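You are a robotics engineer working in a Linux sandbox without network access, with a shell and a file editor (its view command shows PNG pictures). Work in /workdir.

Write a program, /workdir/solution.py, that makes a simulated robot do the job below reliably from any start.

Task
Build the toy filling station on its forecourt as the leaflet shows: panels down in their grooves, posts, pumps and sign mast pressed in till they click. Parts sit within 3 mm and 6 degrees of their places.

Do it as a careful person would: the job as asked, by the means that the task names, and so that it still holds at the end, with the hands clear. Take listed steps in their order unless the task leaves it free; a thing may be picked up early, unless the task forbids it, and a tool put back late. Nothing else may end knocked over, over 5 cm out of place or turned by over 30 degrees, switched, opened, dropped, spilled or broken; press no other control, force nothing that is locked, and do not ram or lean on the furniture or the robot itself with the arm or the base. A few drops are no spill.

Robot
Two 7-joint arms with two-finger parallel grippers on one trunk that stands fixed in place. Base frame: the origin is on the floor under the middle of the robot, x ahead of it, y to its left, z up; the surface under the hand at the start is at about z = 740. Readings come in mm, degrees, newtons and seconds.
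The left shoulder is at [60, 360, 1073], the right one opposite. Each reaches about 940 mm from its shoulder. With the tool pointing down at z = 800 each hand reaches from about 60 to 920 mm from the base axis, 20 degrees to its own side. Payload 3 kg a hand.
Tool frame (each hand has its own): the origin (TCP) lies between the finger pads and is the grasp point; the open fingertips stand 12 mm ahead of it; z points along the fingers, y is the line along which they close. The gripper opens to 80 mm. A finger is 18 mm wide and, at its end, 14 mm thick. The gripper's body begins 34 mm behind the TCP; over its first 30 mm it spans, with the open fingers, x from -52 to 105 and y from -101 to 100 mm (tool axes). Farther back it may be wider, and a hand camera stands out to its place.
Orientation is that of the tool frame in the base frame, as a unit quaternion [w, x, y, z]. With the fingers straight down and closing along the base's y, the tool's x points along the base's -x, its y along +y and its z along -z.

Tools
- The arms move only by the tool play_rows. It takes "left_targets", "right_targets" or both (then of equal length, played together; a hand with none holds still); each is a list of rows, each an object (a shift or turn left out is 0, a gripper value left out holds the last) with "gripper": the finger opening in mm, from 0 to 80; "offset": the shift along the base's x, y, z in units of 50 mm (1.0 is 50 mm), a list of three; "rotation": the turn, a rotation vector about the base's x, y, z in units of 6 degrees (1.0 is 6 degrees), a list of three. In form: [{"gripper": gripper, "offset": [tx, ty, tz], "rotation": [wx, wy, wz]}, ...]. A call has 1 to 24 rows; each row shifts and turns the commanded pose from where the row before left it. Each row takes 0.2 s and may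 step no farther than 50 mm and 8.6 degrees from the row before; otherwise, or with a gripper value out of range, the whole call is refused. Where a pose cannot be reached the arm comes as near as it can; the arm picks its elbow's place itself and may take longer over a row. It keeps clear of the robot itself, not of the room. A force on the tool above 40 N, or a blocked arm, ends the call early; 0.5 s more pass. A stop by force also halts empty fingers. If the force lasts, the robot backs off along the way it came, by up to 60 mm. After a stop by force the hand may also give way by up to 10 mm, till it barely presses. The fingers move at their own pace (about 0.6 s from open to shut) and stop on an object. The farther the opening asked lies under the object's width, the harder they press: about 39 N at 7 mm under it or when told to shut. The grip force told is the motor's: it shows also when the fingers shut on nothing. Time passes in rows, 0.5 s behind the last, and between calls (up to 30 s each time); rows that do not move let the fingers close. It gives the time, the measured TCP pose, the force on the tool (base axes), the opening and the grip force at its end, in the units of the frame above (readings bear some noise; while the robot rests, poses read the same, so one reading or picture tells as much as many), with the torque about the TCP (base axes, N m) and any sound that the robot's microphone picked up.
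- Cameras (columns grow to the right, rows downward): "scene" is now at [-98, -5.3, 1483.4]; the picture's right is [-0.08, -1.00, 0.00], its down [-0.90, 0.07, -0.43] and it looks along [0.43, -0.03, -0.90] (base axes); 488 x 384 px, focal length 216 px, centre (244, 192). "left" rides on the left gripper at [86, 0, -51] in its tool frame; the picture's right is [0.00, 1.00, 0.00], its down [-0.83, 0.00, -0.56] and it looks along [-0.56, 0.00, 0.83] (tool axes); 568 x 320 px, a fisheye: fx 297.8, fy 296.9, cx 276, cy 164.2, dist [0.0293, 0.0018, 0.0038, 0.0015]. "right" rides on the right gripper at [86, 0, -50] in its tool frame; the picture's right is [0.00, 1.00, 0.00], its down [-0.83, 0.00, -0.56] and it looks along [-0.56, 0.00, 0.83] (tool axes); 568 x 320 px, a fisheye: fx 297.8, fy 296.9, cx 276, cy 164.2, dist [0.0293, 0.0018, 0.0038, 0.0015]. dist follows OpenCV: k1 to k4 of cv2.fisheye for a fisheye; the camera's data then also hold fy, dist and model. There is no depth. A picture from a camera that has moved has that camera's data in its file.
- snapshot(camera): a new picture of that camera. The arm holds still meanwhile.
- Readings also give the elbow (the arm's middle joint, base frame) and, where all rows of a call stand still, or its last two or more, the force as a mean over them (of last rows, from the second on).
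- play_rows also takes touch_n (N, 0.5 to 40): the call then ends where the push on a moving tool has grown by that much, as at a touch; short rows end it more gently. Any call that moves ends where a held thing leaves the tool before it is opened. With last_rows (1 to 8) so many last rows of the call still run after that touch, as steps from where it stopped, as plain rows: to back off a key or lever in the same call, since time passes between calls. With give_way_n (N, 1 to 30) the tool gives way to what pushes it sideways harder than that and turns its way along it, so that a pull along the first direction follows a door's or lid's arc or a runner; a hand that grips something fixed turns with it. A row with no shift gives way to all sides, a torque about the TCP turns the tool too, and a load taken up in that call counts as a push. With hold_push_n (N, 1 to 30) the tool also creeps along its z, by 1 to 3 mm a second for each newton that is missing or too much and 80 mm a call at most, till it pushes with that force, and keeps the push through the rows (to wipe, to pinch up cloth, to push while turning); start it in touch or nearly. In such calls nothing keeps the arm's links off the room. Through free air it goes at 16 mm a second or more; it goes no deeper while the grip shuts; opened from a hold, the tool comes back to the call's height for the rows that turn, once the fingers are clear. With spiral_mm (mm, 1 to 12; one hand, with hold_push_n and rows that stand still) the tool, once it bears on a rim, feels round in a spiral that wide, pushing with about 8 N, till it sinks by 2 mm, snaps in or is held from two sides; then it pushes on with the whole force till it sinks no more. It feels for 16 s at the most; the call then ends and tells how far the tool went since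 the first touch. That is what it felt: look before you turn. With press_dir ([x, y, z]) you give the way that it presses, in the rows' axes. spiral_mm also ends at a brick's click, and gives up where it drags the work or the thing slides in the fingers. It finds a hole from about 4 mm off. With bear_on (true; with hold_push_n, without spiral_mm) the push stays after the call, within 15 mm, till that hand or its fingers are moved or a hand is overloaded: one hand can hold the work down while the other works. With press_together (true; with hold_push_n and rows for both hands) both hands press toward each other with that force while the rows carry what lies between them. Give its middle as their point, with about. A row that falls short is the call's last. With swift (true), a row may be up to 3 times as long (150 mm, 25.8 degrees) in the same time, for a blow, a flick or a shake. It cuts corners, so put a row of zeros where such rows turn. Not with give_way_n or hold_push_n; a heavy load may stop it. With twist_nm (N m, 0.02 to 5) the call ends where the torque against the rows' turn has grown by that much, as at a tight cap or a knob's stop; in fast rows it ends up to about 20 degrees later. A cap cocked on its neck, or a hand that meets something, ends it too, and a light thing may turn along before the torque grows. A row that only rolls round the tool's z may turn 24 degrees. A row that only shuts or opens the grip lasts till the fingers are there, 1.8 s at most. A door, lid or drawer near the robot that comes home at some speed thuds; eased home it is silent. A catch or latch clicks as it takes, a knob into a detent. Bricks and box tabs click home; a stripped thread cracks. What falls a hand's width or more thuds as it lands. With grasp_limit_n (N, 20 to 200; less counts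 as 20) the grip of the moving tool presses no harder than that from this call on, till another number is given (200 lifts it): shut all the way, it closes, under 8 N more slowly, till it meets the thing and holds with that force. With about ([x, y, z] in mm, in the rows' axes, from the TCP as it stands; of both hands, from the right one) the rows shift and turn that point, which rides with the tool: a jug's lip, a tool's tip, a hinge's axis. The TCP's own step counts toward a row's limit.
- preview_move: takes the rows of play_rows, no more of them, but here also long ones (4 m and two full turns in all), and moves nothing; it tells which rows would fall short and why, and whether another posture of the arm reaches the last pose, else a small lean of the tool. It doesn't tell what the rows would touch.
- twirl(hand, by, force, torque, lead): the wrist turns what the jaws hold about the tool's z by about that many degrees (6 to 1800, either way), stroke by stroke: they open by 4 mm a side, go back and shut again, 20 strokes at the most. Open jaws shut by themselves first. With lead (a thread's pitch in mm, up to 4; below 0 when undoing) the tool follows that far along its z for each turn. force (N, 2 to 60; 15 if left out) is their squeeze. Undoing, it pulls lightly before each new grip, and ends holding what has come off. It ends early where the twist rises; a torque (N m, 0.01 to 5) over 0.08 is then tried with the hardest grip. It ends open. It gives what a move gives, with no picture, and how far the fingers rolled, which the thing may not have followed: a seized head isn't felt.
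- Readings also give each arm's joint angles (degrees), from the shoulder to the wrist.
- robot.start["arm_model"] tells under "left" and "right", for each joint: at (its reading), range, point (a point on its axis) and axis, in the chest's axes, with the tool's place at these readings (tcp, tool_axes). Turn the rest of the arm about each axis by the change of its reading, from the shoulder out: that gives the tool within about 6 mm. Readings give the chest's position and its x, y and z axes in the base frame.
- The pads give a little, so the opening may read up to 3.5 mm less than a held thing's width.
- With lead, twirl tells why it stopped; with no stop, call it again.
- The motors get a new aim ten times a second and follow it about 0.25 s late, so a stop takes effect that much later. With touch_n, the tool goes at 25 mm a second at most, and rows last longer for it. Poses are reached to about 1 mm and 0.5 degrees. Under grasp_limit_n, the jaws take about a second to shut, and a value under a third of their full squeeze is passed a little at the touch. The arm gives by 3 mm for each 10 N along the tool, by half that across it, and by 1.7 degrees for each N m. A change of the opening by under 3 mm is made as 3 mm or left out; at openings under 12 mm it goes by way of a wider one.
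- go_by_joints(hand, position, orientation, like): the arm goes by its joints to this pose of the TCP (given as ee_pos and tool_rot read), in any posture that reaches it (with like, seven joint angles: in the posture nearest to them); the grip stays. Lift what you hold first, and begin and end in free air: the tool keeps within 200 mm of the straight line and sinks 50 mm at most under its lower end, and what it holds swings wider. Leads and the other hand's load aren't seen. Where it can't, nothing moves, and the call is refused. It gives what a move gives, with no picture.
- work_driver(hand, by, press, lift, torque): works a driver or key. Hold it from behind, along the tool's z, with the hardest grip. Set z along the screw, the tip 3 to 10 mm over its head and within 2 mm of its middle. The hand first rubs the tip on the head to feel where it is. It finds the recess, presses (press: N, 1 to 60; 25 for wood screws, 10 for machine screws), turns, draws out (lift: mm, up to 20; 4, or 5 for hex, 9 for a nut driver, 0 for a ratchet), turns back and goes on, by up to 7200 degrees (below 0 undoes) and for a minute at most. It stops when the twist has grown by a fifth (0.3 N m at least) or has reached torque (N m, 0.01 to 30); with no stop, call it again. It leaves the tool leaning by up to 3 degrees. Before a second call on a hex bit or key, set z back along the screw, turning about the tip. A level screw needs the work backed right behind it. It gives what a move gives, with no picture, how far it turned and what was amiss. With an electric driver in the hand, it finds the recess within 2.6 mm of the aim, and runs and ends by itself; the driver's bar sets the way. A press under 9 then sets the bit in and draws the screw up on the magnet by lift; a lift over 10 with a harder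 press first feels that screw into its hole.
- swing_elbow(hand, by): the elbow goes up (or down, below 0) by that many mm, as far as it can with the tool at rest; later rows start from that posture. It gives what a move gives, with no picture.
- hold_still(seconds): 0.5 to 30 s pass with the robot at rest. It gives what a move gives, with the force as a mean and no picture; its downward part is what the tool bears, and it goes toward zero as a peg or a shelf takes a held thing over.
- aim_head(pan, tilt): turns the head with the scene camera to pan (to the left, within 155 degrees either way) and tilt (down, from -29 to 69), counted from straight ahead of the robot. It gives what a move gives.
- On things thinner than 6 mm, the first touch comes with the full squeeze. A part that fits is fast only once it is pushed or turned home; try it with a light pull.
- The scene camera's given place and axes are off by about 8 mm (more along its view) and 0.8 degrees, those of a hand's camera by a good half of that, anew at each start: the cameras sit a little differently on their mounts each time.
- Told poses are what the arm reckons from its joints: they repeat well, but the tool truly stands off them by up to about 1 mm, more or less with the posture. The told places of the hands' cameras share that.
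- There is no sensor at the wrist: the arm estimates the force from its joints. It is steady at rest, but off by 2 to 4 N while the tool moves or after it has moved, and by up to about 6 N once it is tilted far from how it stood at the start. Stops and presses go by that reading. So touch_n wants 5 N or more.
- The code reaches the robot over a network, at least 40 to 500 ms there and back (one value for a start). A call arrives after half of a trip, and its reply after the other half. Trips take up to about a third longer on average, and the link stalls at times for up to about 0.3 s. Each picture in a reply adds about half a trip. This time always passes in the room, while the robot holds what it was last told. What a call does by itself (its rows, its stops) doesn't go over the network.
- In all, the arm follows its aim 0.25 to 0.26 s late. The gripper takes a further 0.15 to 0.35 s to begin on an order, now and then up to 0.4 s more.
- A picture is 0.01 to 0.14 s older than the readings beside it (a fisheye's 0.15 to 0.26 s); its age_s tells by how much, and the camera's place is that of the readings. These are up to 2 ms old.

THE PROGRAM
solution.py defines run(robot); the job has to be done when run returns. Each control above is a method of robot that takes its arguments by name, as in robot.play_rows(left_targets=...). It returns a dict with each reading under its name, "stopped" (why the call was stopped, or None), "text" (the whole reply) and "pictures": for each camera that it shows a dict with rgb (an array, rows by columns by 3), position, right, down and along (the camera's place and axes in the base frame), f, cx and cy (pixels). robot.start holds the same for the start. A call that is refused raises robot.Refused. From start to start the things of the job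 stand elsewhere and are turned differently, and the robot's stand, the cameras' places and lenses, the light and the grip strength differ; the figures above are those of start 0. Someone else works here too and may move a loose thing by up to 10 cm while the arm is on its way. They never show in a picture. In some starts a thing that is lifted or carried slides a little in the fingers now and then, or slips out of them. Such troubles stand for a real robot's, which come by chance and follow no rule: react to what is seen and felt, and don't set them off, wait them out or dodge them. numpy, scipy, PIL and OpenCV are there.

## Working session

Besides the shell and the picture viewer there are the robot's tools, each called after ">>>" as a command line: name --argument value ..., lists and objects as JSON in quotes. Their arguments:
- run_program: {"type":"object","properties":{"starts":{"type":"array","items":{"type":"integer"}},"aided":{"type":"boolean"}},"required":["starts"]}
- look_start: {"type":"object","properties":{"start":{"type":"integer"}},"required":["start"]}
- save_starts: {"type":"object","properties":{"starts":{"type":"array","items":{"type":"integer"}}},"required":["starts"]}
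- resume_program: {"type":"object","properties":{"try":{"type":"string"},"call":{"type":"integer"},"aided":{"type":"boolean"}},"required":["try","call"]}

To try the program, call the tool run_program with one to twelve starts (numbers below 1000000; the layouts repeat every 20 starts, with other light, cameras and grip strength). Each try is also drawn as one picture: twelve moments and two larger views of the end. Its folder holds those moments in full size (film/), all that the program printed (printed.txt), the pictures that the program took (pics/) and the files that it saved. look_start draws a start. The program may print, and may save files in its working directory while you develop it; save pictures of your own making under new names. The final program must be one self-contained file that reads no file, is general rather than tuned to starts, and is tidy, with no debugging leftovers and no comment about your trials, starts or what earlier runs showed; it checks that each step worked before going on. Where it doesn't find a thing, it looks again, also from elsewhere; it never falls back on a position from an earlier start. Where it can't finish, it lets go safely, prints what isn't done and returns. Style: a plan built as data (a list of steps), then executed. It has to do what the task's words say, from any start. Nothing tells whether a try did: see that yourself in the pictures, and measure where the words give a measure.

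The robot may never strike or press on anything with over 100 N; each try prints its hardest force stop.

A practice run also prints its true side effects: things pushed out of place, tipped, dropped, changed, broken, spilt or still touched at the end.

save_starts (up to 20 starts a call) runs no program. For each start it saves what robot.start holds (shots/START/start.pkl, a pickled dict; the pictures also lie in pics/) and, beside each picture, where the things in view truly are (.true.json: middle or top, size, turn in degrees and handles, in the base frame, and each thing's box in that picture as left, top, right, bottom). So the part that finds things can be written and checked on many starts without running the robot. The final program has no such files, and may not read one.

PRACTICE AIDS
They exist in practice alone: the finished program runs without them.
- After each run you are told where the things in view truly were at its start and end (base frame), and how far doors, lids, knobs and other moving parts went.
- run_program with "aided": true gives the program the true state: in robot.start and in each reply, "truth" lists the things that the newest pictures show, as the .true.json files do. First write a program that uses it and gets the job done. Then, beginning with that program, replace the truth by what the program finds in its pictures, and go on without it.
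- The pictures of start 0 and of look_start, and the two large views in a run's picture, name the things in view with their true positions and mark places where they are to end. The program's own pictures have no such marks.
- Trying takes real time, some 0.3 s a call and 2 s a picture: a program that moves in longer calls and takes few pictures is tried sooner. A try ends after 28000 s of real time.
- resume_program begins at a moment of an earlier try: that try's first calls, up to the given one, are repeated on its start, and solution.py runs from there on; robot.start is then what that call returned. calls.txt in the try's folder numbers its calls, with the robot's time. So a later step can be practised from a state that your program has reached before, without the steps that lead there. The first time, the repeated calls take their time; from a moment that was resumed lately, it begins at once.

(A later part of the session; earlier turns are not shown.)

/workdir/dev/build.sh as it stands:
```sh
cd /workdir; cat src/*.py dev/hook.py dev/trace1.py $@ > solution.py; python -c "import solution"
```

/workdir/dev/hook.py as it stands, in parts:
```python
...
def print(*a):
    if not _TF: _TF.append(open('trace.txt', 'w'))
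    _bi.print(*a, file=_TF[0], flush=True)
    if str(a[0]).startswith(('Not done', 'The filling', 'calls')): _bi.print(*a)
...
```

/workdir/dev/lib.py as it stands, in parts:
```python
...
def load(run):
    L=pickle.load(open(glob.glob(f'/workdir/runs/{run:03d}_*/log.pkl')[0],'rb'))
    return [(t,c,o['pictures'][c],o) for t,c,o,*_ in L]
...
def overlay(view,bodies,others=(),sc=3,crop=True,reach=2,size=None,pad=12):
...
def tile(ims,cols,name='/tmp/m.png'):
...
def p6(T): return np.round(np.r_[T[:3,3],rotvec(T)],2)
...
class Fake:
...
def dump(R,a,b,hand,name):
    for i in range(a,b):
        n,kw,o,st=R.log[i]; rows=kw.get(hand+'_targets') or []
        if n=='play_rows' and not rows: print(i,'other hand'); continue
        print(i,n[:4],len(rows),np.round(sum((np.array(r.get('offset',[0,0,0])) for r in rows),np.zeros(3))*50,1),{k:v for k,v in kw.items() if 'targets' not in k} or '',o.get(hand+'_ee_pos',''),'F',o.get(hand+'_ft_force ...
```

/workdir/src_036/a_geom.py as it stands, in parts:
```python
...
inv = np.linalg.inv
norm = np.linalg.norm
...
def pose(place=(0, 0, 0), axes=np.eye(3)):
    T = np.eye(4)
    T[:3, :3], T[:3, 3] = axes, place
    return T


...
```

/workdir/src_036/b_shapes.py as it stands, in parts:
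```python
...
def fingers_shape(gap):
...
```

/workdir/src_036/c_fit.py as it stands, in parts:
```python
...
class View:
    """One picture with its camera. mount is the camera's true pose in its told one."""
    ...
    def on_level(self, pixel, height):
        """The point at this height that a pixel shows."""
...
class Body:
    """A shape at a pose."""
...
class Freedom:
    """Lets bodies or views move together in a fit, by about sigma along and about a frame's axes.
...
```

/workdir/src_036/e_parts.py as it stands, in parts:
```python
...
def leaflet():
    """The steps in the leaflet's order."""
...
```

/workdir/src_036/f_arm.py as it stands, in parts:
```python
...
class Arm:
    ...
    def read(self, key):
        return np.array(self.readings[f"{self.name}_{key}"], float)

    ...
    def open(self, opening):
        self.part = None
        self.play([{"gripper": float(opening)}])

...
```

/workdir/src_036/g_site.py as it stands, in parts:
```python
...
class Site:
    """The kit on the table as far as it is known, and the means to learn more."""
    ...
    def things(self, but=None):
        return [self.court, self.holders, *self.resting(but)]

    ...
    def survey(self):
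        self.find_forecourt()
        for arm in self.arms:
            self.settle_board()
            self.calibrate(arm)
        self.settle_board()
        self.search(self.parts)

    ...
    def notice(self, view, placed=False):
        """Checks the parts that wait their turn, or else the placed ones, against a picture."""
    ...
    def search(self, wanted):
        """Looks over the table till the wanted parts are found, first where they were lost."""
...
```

View /tmp/m.png

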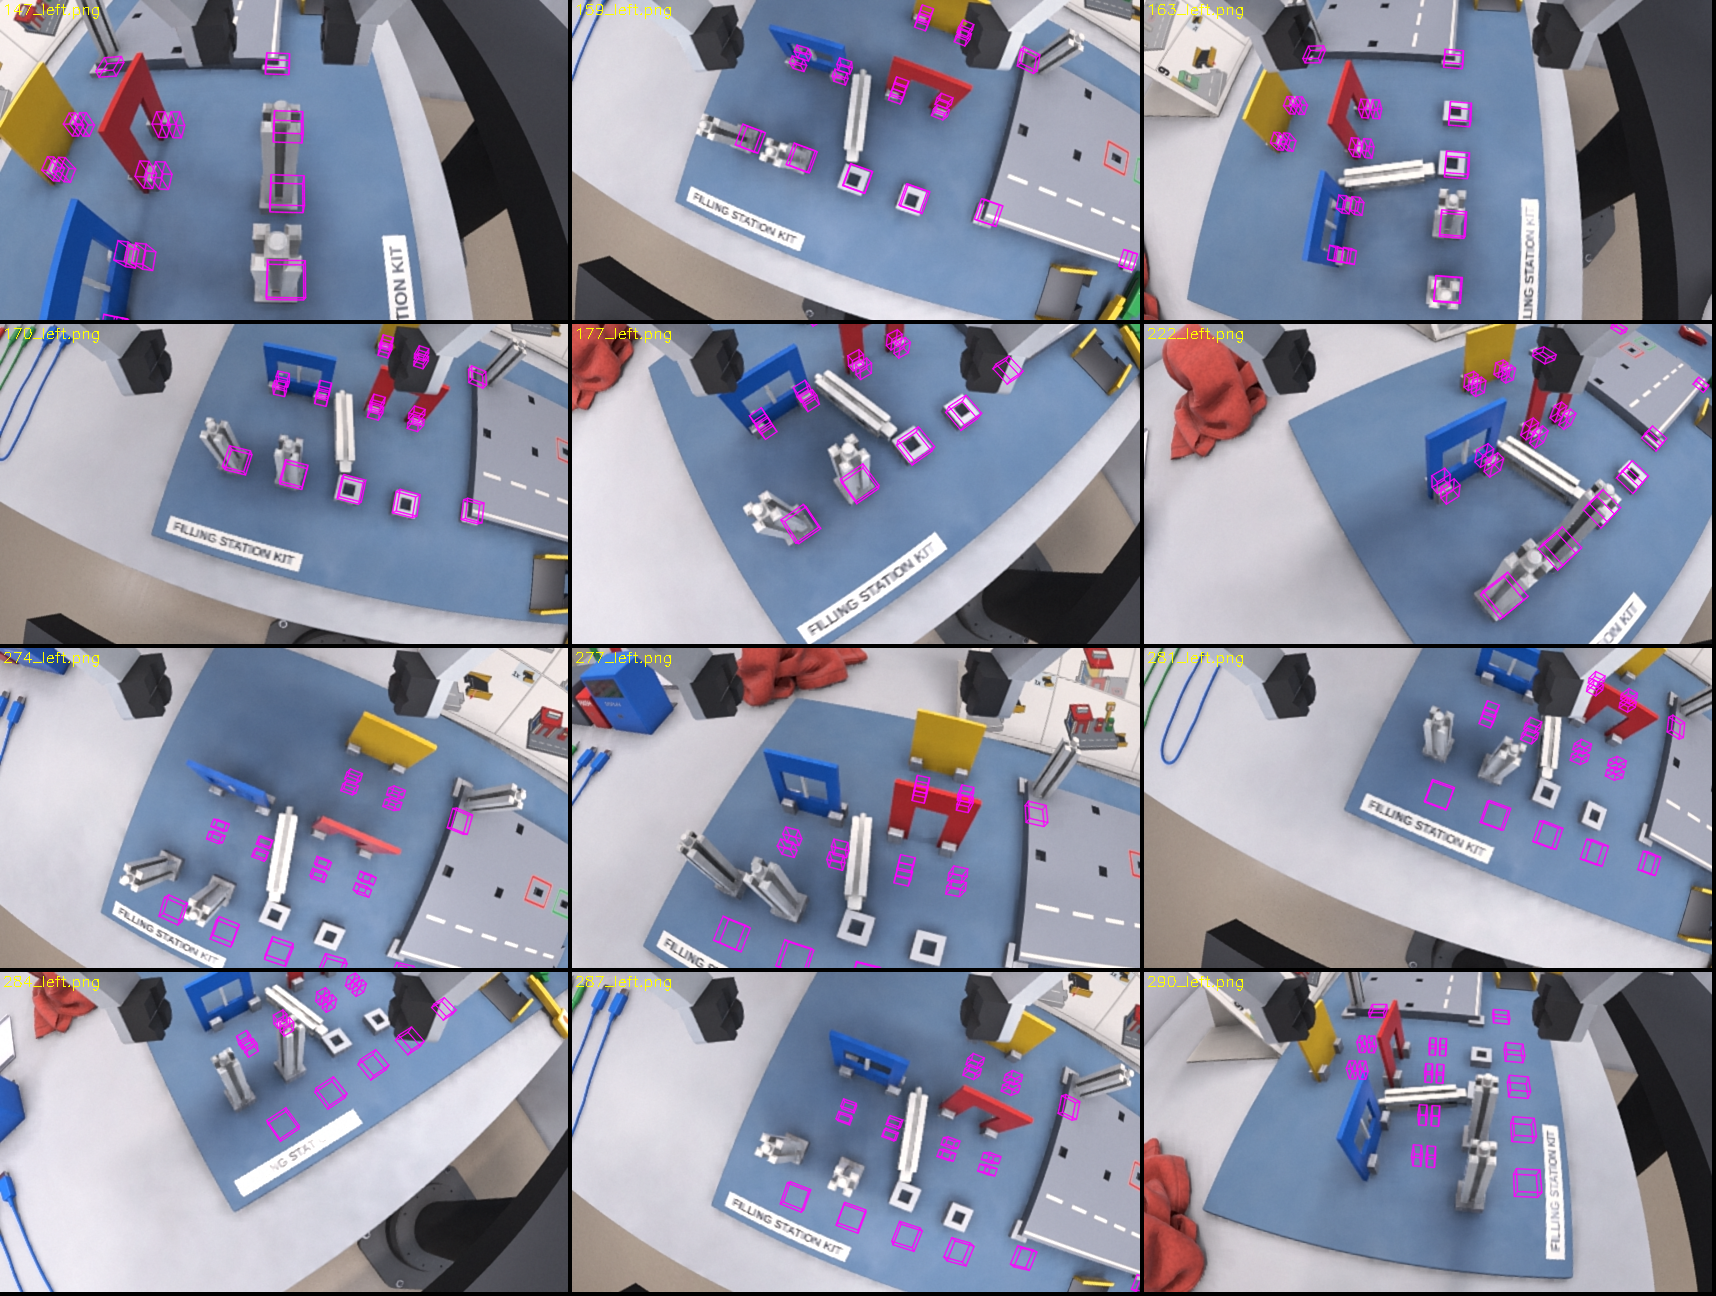

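>>> save_starts --starts '[406]'

```text
shots/406: start.pkl, pics/000_scene.true.json, pics/000_right.true.json, pics/000_left.true.json
```

```bash
cd /workdir && ls runs/036_start406/pics | grep png | sort -n | awk -F_ '$1<110' | tr '\n' ' '; for s in 400 401 402 403 404 405 406 407 408 409 410 411; do echo -n "$s $(stat -c %y runs/036_start$s/printed.txt | cut -c12-19) $(stat -c %y runs/036_start$s/pics/$(ls -t runs/036_start$s/pics | head -1) | cut -c12-19); "; done; sed -n '/^class View/,/^def /p' src/c_fit.py | head -70
```

```text
000_left.png 000_right.png 000_scene.png 007_scene.png 011_left.png 017_left.png 021_left.png 025_left.png 029_left.png 033_left.png 040_right.png 043_right.png 047_right.png 051_right.png 055_right.png 059_right.png 063_right.png 067_right.png 071_right.png 075_right.png 079_right.png 083_right.png 085_right.png 091_left.png 108_left.png 109_right.png 400 16:26:04 00:00:00; 401 16:25:43 00:00:00; 402 16:23:39 00:00:00; 403 16:22:13 00:00:00; 404 16:26:27 00:00:00; 405 16:24:04 00:00:00; 406 17:38:06 00:00:00; 407 16:24:02 00:00:00; 408 16:24:34 00:00:00; 409 16:22:28 00:00:00; 410 16:22:25 00:00:00; 411 16:23:34 00:00:00; class View:
    """One picture with its camera. mount is the camera's true pose in its told one."""

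    def __init__(self, picture, mount=np.eye(4)):
        self.rgb = cv2.GaussianBlur(picture["rgb"].astype(np.float32), (0, 0), 0.6)
        u, _, v = np.linalg.svd(np.column_stack([picture[k] for k in ("right", "down", "along")]))
        self.told = pose(picture["position"], u @ v)
        self.pose = self.told @ mount
        self.focal = np.array([picture["f"], picture.get("fy", picture["f"])])
        self.centre = np.array([picture["cx"], picture["cy"]]) - 0.5
        self.bend = picture.get("dist")
        self.screens = []

    def project(self, points):
        local = (points - self.pose[:3, 3]) @ self.pose[:3, :3]
        if self.bend is None:
            return local[..., :2] / np.maximum(local[..., 2:], 1.0) * self.focal + self.centre
        off = norm(local[..., :2], axis=-1) + 1e-9
        angle = np.arctan2(off, local[..., 2])
        bent = angle * np.polyval([*self.bend[::-1], 1.0], angle ** 2)
        return local[..., :2] * (bent / off)[..., None] * self.focal + self.centre

    def on_level(self, pixel, height):
        """The point at this height that a pixel shows."""
        flat = (pixel - self.centre) / self.focal
        angle = np.arctan(norm(flat)) if self.bend is None else norm(flat)
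        for _ in range(0 if self.bend is None else 4):
            angle = norm(flat) / np.polyval([*self.bend[::-1], 1.0], angle ** 2)
        ray = self.pose[:3, :3] @ [*unit(flat) * np.sin(angle), np.cos(angle)]
        return self.pose[:3, 3] + ray * (height - self.pose[2, 3]) / min(ray[2], -0.05)

    def inside(self, pixels, border=3):
        limit = np.array(self.rgb.shape[1::-1]) - 1 - border
        return np.all((pixels > border) & (pixels < limit), axis=-1)

    def sample(self, pixels):
        pixels = pixels.astype(np.float32)
        return cv2.remap(self.rgb, pixels[..., 0], pixels[..., 1], cv2.INTER_CUBIC,
                         borderMode=cv2.BORDER_REPLICATE)

    def open_to(self, points, bodies):
        """Tells which points lie in the picture with none of the bodies before them."""
        seen = self.inside(self.project(points))
        seen[seen] = in_sight(points[seen], self.pose[:3, 3], bodies)
        return seen

    def shows(self, body, others):
        """Tells whether most of a body is in the picture, and near enough to be made out."""
        points = apply(body.pose, body.shape.skin)
        seen = self.open_to(points + (0, 0, 1), [*self.screens, *others])
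        return norm(body.middle - self.pose[:3, 3]) < 380 and seen.mean() > 0.7


class Body:
    """A shape at a pose."""

    def __init__(self, shape, at):
        self.shape, self.pose = shape, at

    @property
    def middle(self):
        return apply(self.pose, self.shape.middle)

    @property
    def corners(self):
        return apply(self.pose, self.shape.corners)


def in_sight(points, eye, bodies):
```

```bash
cd /workdir && cat > dev/re406.py <<'E'
exec(open('/workdir/dev/lib.py').read())
import json,sys,time
D='/workdir/runs/036_start406/pics/'
FS={int(os.path.basename(f).split('_')[0]):f for f in glob.glob(D+'*.png') if not os.path.basename(f).startswith('000')}
def pic(n):
    f=FS[n]; p=json.load(open(f[:-4]+'.json')); p['rgb']=cv2.imread(f)[...,::-1].copy(); return p
def look(site,n,gap=80):
    arm=site.left if 'left' in FS[n] else site.right
    v=View(pic(n),arm.mount); v.tool=v.told@inv(arm.camera); v.screens=[Body(fingers_shape(gap),v.tool)]; return v
def make():
    site=Site(Fake(pickle.load(open('/workdir/shots/406/start.pkl','rb'))),leaflet()); site.park=lambda a:None
    site.robot.aim_head=lambda **k:None; site.robot.snapshot=lambda camera:{'pictures':{'scene':pic(7)}}
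    site.robot.preview_move=lambda **k:{'text':''}
    return site
def feed(site,first):
    it=iter(sorted(n for n in FS if n>=first))
    def peer(arm,spot,*a,**k):
        n=next(it); site.n=n; v=look(site,n); off=norm(v.on_level(v.centre,spot[2])-spot)
        print('  peer',n,arm.name,np.round(spot),'' if off<25 and arm.name in FS[n] else f'MISMATCH {off:.0f}'); return v
    site.peer=peer
_rl=Site.refit_lying
def rl(s,p,v,st):
    r=_rl(s,p,v,st)
    if (r<0.6 or len(st)>1) and r>0.2 or len(v)>1: print('    ',p.name,f'{r:.2f} v={len(v)} n={len(st)}',np.round(p.middle),np.round(p.pose[:3,2],2))
    return r
Site.refit_lying=rl
if __name__=='__main__':
    site=make(); feed(site,11); site.survey(); print(p6(site.court.pose),p6(site.left.mount))
    site.notice(look(site,91,30)); P=site.parts; P[0].pose=site.court.pose@P[0].place; P[0].placed=True
    print([(p.name,p.pose is None) for p in P[:7]])
    feed(site,140); site.search([p for p in P if p is P[1] or p.last is not None]); site.notice(look(site,147,30))
    print([(p.name,p.pose is None) for p in P[:7]])
    pickle.dump(dict(court=site.court.pose,ground=site.ground.pose,parts=[(p.pose,p.placed,p.last) for p in P],arms={a.name:dict(mount=a.mount,camera=a.camera,forecourt=a.forecourt,part=None,grip=None) for a in site.arms}),open('/tmp/st406.pkl','wb'))
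E
python dev/re406.py 2>&1 | tail -50
```

```text
  peer 29 left [505. -66. 756.] 
  peer 33 left [505. -67. 756.] 
  peer 40 right [505. -66. 755.] 
  peer 43 right [507. -68. 758.] 
  peer 47 right [504. -64. 754.] 
  peer 51 right [504. -64. 754.] 
  peer 55 right [505. -64. 754.] 
  peer 59 right [ 554. -347.  747.] 
     roof 0.35 v=1 n=1 [ 687. -484.  753.] [0. 0. 1.]
     roof 0.22 v=1 n=1 [ 573. -430.  761.] [ 0. -0.  1.]
     roof 0.29 v=1 n=1 [ 608. -446.  761.] [-0. -0.  1.]
     sign mast 0.22 v=1 n=1 [380. -59. 764.] [-0.29  0.94  0.16]
     sign mast 0.28 v=1 n=1 [388. -98. 764.] [ 0.19 -0.97  0.16]
     red pump 0.41 v=1 n=1 [ 487. -377.  779.] [-0.01 -0.01 -1.  ]
     red pump 0.28 v=1 n=1 [ 487. -375.  779.] [ 0.  0. -1.]
     red pump 0.34 v=1 n=1 [ 499. -371.  761.] [ 0.83  0.56 -0.  ]
     green pump 0.41 v=1 n=1 [ 521. -140.  771.] [ 0.03 -1.   -0.  ]
     green pump 0.27 v=1 n=1 [ 522. -155.  793.] [ 0. -0. -1.]
     green pump 0.36 v=1 n=1 [ 378. -202.  761.] [ 0.98 -0.2   0.  ]
     green pump 0.30 v=1 n=1 [ 522. -146.  771.] [-0.03  1.   -0.  ]
  peer 63 right [ 378. -208.  771.] 
  peer 67 right [ 378. -208.  771.] 
     green pump 0.85 v=2 n=7 [ 380. -203.  758.] [ 0.98 -0.19  0.01]
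     ramp 0.44 v=1 n=1 [355. -70. 757.] [ 0. -0.  1.]
  peer 71 right [358. -84. 771.] 
  peer 75 right [358. -84. 771.] 
     ramp 0.76 v=2 n=7 [364. -78. 758.] [-0.01 -0.01  1.  ]
  peer 79 right [ 394. -352.  747.] 
     sign mast 0.45 v=1 n=1 [ 321. -154.  749.] [-0.99 -0.12 -0.  ]
     sign mast 0.23 v=1 n=1 [ 251. -160.  746.] [ 1.   -0.01  0.  ]
     sign mast 0.27 v=1 n=1 [ 331. -166.  764.] [-0.95 -0.27  0.16]
     sign mast 0.26 v=1 n=1 [ 331. -159.  754.] [-0.99 -0.12 -0.  ]
     sign mast 0.20 v=1 n=1 [ 320. -156.  749.] [ 0.99 -0.15 -0.  ]
  peer 83 right [ 321. -154.  771.] 
  peer 85 right [ 321. -154.  771.] 
     sign mast 0.76 v=2 n=7 [ 327. -159.  756.] [-0.99  0.02 -0.17]
[504.71 -58.18 761.09  -0.08  -0.3  -88.25] [-5.33  1.54  1.98  0.03  0.18 -0.74]
     post 1 0.36 v=1 n=1 [405. 122. 792.] [-0.01  0.01  1.  ]
     post 1 0.38 v=1 n=5 [405. 122. 792.] [-0.01  0.01  1.  ]
     post 2 0.21 v=1 n=1 [402. 179. 792.] [-0.01  0.    1.  ]
     post 2 0.28 v=1 n=5 [404. 176. 792.] [0. 0. 1.]
[('post 1', False), ('post 2', True), ('post 3', False), ('post 4', False), ('yellow wall', False), ('blue window', False), ('red door', False)]
  peer 140 left [402. 179. 771.] 
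  peer 143 left [402. 179. 771.] 
     post 2 0.70 v=2 n=8 [409. 179. 792.] [ 0.05 -0.01  1.  ]
     post 2 0.59 v=1 n=1 [409. 179. 793.] [0.04 0.   1.  ]
     post 2 0.63 v=1 n=5 [410. 181. 793.] [ 0.01 -0.03  1.  ]
     post 3 0.23 v=1 n=1 [399. 234. 792.] [0.01 0.   1.  ]
     post 3 0.25 v=1 n=5 [404. 237. 792.] [ 0.   -0.01  1.  ]
[('post 1', False), ('post 2', False), ('post 3', True), ('post 4', False), ('yellow wall', False), ('blue window', False), ('red door', False)]
```

```bash
cd /workdir && for d in runs/02[34]_* runs/031_* runs/035_*; do grep -h "calibrate" $d/trace.txt | tr -d '[]' | awk -v d=$(basename $d) '{printf "%s %s yaw %.2f tilt %.2f %.2f | ", (NR==1?d:""), substr($3,1,1), $15+90, $13,$14} END{print ""}'; done | awk '{print}' | cut -c1-120; python - <<'E'
import pickle,numpy as np
exec(open('/workdir/dev/lib.py').read())
s=pickle.load(open('/tmp/st406.pkl','rb'))
for a in s['arms'].values(): print(p6(a['mount']),p6(a['forecourt']))
E
```

```text
023_start200 l yaw -0.72 tilt 0.19 -0.04 |  r yaw 0.12 tilt 0.03 -0.16 | 
023_start201 l yaw 0.41 tilt 0.01 -0.01 |  r yaw -0.40 tilt -0.01 0.02 | 
023_start202 l yaw 0.04 tilt 0.08 0.04 |  r yaw -0.18 tilt 0.08 0.07 | 
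023_start203 l yaw -0.02 tilt -0.00 0.01 |  r yaw 0.46 tilt -0.09 0.04 | 
023_start204 l yaw 0.18 tilt -0.05 -0.12 |  r yaw -0.09 tilt -0.04 0.02 | 
023_start205 l yaw -0.78 tilt 0.10 0.19 |  r yaw -0.19 tilt 0.06 0.10 | 
023_start206 l yaw -0.03 tilt 0.02 0.02 |  r yaw -0.21 tilt 0.00 0.23 | 
023_start207 l yaw 0.39 tilt -0.08 0.03 |  r yaw -0.10 tilt 0.01 0.04 | 
023_start208 l yaw 0.10 tilt -0.03 -0.04 |  r yaw 0.36 tilt -0.05 0.04 | 
023_start209 l yaw 0.26 tilt -0.08 -0.15 |  r yaw -0.09 tilt -0.15 -0.00 | 
023_start210 l yaw -0.01 tilt 0.25 -0.10 |  r yaw 0.22 tilt 0.05 0.00 | 
023_start211 l yaw 0.05 tilt 0.08 -0.06 |  r yaw -0.57 tilt 0.16 0.04 | 
024_start202 l yaw 0.08 tilt 0.10 -0.00 |  r yaw 0.01 tilt 0.07 0.08 | 
024_start212 l yaw -0.01 tilt 0.00 -0.02 |  r yaw 0.28 tilt -0.15 0.05 | 
024_start213 l yaw 0.37 tilt 0.12 0.15 |  r yaw 0.31 tilt 0.14 0.17 | 
024_start214 l yaw -0.25 tilt 0.13 -0.03 |  r yaw -0.15 tilt 0.11 0.08 | 
024_start215 l yaw 0.18 tilt -0.03 -0.07 |  r yaw 0.03 tilt 0.05 0.01 | 
024_start216 l yaw -0.16 tilt 0.05 0.09 |  r yaw -0.05 tilt 0.06 0.06 | 
024_start217 l yaw 0.05 tilt -0.04 0.00 |  r yaw -0.46 tilt 0.01 0.07 | 
024_start218 l yaw 0.09 tilt 0.05 -0.03 |  r yaw 0.10 tilt 0.06 0.06 | 
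024_start219 l yaw -0.33 tilt 0.01 -0.33 |  r yaw -0.96 tilt -0.09 0.21 | 
024_start220 l yaw -0.10 tilt 0.00 0.04 |  r yaw -0.08 tilt -0.05 0.12 | 
024_start221 l yaw -0.18 tilt 0.12 0.11 |  r yaw 0.05 tilt 0.10 0.11 | 
024_start222 l yaw -0.09 tilt 0.08 -0.02 |  r yaw -0.21 tilt 0.10 0.06 | 
031_start312 l yaw -0.55 tilt 0.14 0.07 |  r yaw -0.29 tilt 0.09 0.07 | 
031_start313 l yaw -0.11 tilt -0.01 0.13 |  r yaw 0.05 tilt -0.01 0.06 | 
031_start314 l yaw -0.56 tilt 0.15 0.22 |  r yaw -0.22 tilt 0.06 0.16 | 
031_start315 l yaw 0.26 tilt 0.03 0.19 |  r yaw 0.02 tilt -0.09 0.03 | 
031_start316 l yaw 0.22 tilt -0.04 -0.06 |  r yaw -0.03 tilt -0.07 0.10 | 
031_start317 l yaw 0.69 tilt -0.08 0.02 |  r yaw 0.33 tilt -0.07 -0.13 | 
031_start318 l yaw -0.05 tilt -0.09 0.06 |  r yaw -0.05 tilt -0.15 0.10 | 
031_start319 l yaw 0.52 tilt -0.09 0.05 |  r yaw 0.31 tilt 0.04 0.03 | 
031_start321 l yaw -0.45 tilt 0.20 0.09 |  r yaw -0.34 tilt 0.19 0.14 | 
031_start323 l yaw -0.09 tilt -0.06 -0.14 |  r yaw 0.40 tilt -0.07 -0.02 | 
031_start324 l yaw 0.11 tilt 0.05 -0.13 |  r yaw 0.35 tilt -0.02 -0.01 | 
031_start325 l yaw 0.17 tilt 0.14 -0.03 |  r yaw -0.06 tilt 0.09 0.01 | 
035_start341 l yaw 0.53 tilt -0.01 -0.02 |  r yaw -0.02 tilt -0.00 0.13 | 
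035_start342 l yaw -0.09 tilt 0.09 -0.10 |  r yaw 0.31 tilt 0.02 -0.00 | 
035_start348 l yaw 0.08 tilt 0.18 0.12 |  r yaw -0.12 tilt 0.22 0.14 | 
035_start350 l yaw 0.15 tilt 0.10 -0.01 |  r yaw 0.40 tilt 0.05 -0.02 | 
035_start351 l yaw 0.11 tilt 0.01 -0.09 |  r yaw 0.03 tilt 0.03 0.01 | 
035_start355 l yaw -0.39 tilt 0.22 0.10 |  r yaw -0.10 tilt 0.11 0.09 | 
035_start358 l yaw 0.16 tilt 0.09 -0.11 |  r yaw 0.09 tilt 0.05 -0.13 | 
035_start361 l yaw -0.49 tilt 0.15 0.30 |  r yaw 0.59 tilt -0.11 -0.02 | 
[-5.33  1.54  1.98  0.03  0.18 -0.74] [505.12 -60.64 762.46  -0.13  -0.14 -89.3 ]
[ 0.92 -3.41  5.36  0.23  0.97 -1.02] [504.71 -58.18 761.09  -0.08  -0.3  -88.25]
```

```bash
cd /workdir && sed -n '/^class Freedom/,/^def best_fit/p' src/c_fit.py; cat > /tmp/v.py <<'E'
__name__='x'; exec(open('/workdir/dev/re406.py').read())
site=make(); feed(site,11); _f=fit
def fit(views,bodies,fr,reach,others=()):
    r=_f(views,bodies,fr,reach,others)
    if len(fr)==2: print('   ',r,p6(site.court.pose),np.round(fr[1].shift,2),[ '%.2f'%_f([v],bodies,[Freedom(bodies,np.zeros(6))],(2,),others)[0][0] for v in views])
    return r
site.search=lambda p:None; site.survey()
ims=[]
for n in (40,43,47,51,55):
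    v=look(site,n); ims.append(overlay(v,[site.court],site.things(site.court),sc=1,crop=False))
tile(ims,3)
E
python /tmp/v.py
```

```text
class Freedom:
    """Lets bodies or views move together in a fit, by about sigma along and about a frame's axes.

    Without a frame each one moves in its own. shift is how far the fit has moved them.
    """

    def __init__(self, things, sigma, frame=None):
        self.things, self.sigma, self.shift = things, np.array(sigma, float), np.zeros(6)
        self.frames = {} if frame is None else {thing: inv(thing.pose) @ frame for thing in things}

    def move(self, step):
        self.shift += step
        for thing in self.things:
            frame = self.frames.get(thing, np.eye(4))
            thing.pose = thing.pose @ frame @ twist(step) @ inv(frame)

    def effect(self, thing, points, slope):
        frame = thing.pose @ self.frames.get(thing, np.eye(4))
        arm, push = apply(inv(frame), points), slope @ frame[:3, :3]
        return np.hstack([push, np.radians(np.cross(arm, push))])


def fit(views, bodies, freedoms, reaches=(6, 3, 2), others=()):
    """Moves what is free until the bodies' edges lie on those in the pictures.

    Gives each body's agreement.
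    """
    everything = [*bodies, *others]
    prior = np.concatenate([np.maximum(f.sigma, 1e-4) for f in freedoms]) ** -2.0
    for reach in reaches:
        matches = [(v, b, find_edges(v, b, everything, reach)) for v in views for b in bodies]
        matches = [m for m in matches if m[2]]
        for scale in np.array([0.8, 0.5, 0.3, 0.25]) * reach:
            moved = np.concatenate([f.shift for f in freedoms])
            matrix, vector = np.diag(prior), -prior * moved
            for view, body, e in matches:
                points = apply(body.pose, e["point"])
                pixel = view.project(points)
                e["miss"] = ((e["pixel"] - pixel) * e["across"]).sum(1)
                slope = np.stack([((view.project(points + 0.1 * d) - pixel) * e["across"]).sum(1) / 0.1
                                  for d in np.eye(3)], axis=1)
                J = np.zeros((len(points), len(prior)))
                for i, f in enumerate(freedoms):
                    if body in f.things:
                        J[:, 6 * i:6 * i + 6] += f.effect(body, points, slope)
                    if view in f.things:
                        J[:, 6 * i:6 * i + 6] -= f.effect(view, points, slope)
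                weight = e["weight"] / (1 + (e["miss"] / scale) ** 2) ** 2 / (0.15 * reach) ** 2
                matrix += J.T @ (J * weight[:, None])
                vector += J.T @ (e["miss"] * weight)
            for f, step in zip(freedoms, np.linalg.solve(matrix, vector).reshape(-1, 6)):
                f.move(step)
    return [agreement([e for _, b, e in matches if b is body]) for body in bodies]


def agreement(matches):
    """How well the edges that should show lie on edges in the pictures, from 0 to 1, and their number.

    A short edge counts nearly as much as a long one, since only the ends show a lengthwise shift.
    """
    near = np.concatenate([[], *(e["found"] * np.exp(-e["miss"] ** 2 / 1.5) for e in matches)])
    weight = np.concatenate([[], *((e["colour"] != "crease") / np.bincount(e["line"])[e["line"]] ** 0.8
                                   for e in matches)])
    return near @ weight / max(weight.sum(), 1e-6), np.count_nonzero(weight)


def best_fit(views, body, starts, sigma, reaches, others=(), frame=None):
  peer 11 left [505. -50. 755.] 
  peer 17 left [504. -62. 757.] 
    [(np.float64(0.9590616539953206), np.int64(428))] [503.75 -56.42 764.43  -0.04  -0.04 -90.09] [ 0.01 -0.03  0.05 -0.04 -0.01 -0.  ] ['0.96']
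  peer 21 left [504. -62. 757.] 
    [(np.float64(0.9316821717066514), np.int64(819))] [505.07 -55.67 762.44  -0.22  -0.25 -89.25] [-0.19  1.25  2.12 -0.04  0.14 -0.82] ['0.93', '0.93']
  peer 25 left [505. -61. 755.] 
    [(np.float64(0.9442356972057399), np.int64(1254))] [505.16 -60.76 762.54  -0.19  -0.19 -89.31] [-5.32  1.8   1.87  0.08  0.15 -0.75] ['0.93', '0.93', '0.97']
  peer 29 left [505. -66. 756.] 
    [(np.float64(0.9495243092595976), np.int64(1693))] [505.17 -60.78 762.53  -0.12  -0.17 -89.35] [-5.3   1.63  1.87  0.04  0.14 -0.71] ['0.93', '0.93', '0.97', '0.97']
  peer 33 left [505. -67. 756.] 
    [(np.float64(0.9515372980362009), np.int64(2096))] [505.12 -60.64 762.45  -0.13  -0.14 -89.3 ] [-5.33  1.54  1.98  0.02  0.18 -0.74] ['0.93', '0.93', '0.96', '0.97', '0.97']
  peer 40 right [505. -66. 755.] 
    [(np.float64(0.9654886179624519), np.int64(427))] [506.82 -61.86 765.14  -0.14  -0.28 -89.43] [ 0.3  -0.47  1.    0.36  0.39  0.02] ['0.97']
  peer 43 right [507. -68. 758.] 
    [(np.float64(0.8396398077373156), np.int64(843))] [503.47 -58.56 760.89  -0.66  -0.64 -87.69] [-0.42 -4.04  5.1   0.34  1.07 -1.69] ['0.76', '0.92']
  peer 47 right [504. -64. 754.] 
    [(np.float64(0.8724765666907673), np.int64(1274))] [504.07 -57.76 760.78  -0.17  -0.81 -87.63] [-0.52 -5.67  5.5  -0.2   1.28 -1.6 ] ['0.72', '0.92', '0.96']
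  peer 51 right [504. -64. 754.] 
    [(np.float64(0.879766438088827), np.int64(1721))] [505.19 -58.06 761.39  -0.08  -0.39 -88.27] [ 1.82 -3.    5.18  0.2   0.83 -1.04] ['0.90', '0.69', '0.96', '0.97']
  peer 55 right [505. -64. 754.] 
    [(np.float64(0.8808338168884065), np.int64(2149))] [504.71 -58.18 761.09  -0.09  -0.3  -88.25] [ 0.92 -3.41  5.36  0.23  0.98 -1.02] ['0.86', '0.74', '0.95', '0.89', '0.97']
(648, 1716, 3)
```

View /tmp/m.png

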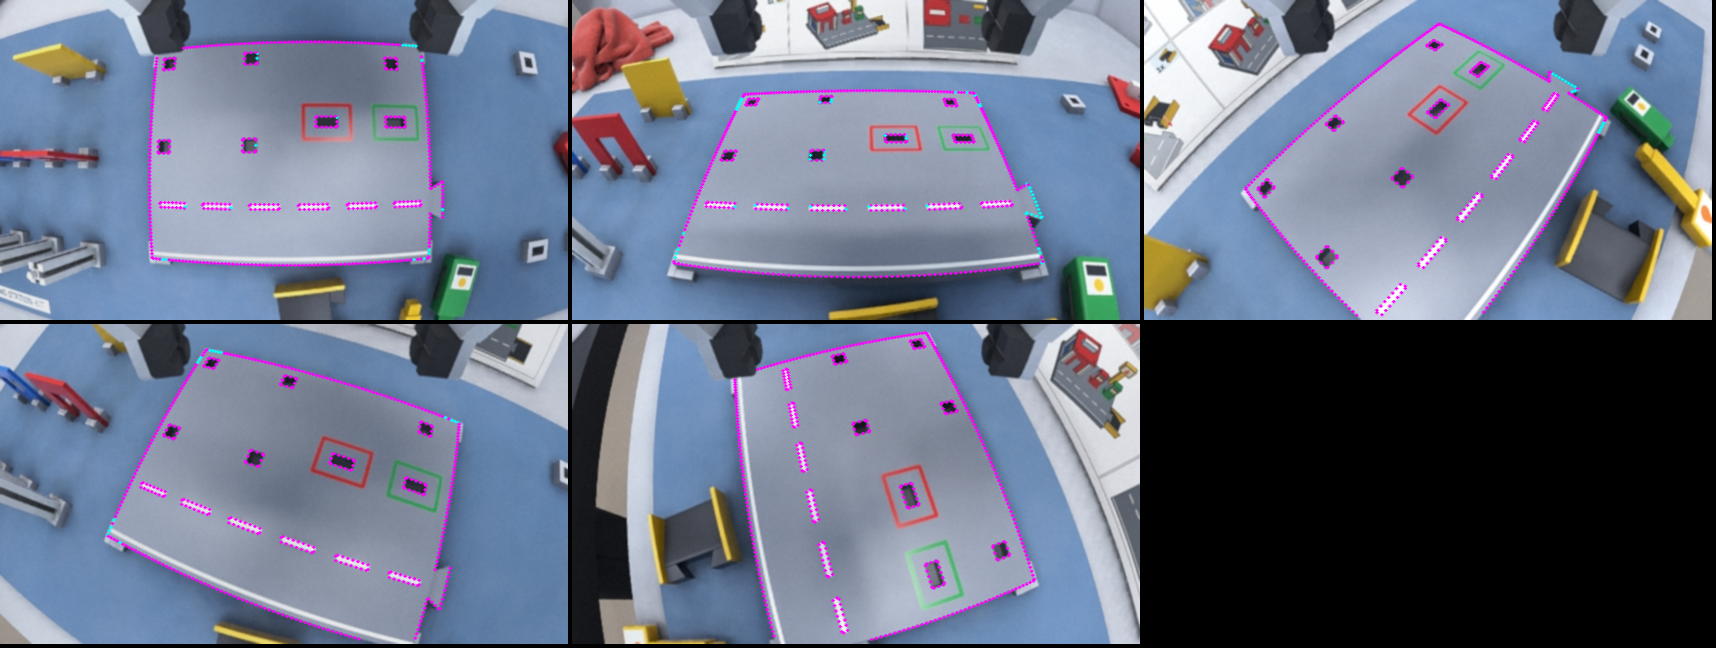

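```bash
cd /workdir && cp solution.py final_036.py && cat > /tmp/cal.py <<'E'

_cal = Site.calibrate
def _cal2(s, arm):
    _cal(s, arm)
    for aside, distance, yaw, tilt in ((190, 260, 0, 30), (-110, 260, 0, 30), (150, 240, 0, 0), (100, 240, 0, 30), (-100, 240, 0, 0)):
        spot = s.court.middle - arm.side * aside * s.court.pose[:3, 0]
        s.peer(arm, spot, distance, yaw * arm.side, tilt)
Site.calibrate = _cal2
def _run(robot):
    site = Site(robot, leaflet()); site.search = lambda p: None; site.survey()
E
sh dev/build.sh /tmp/cal.py
```

```text
(no output)
```

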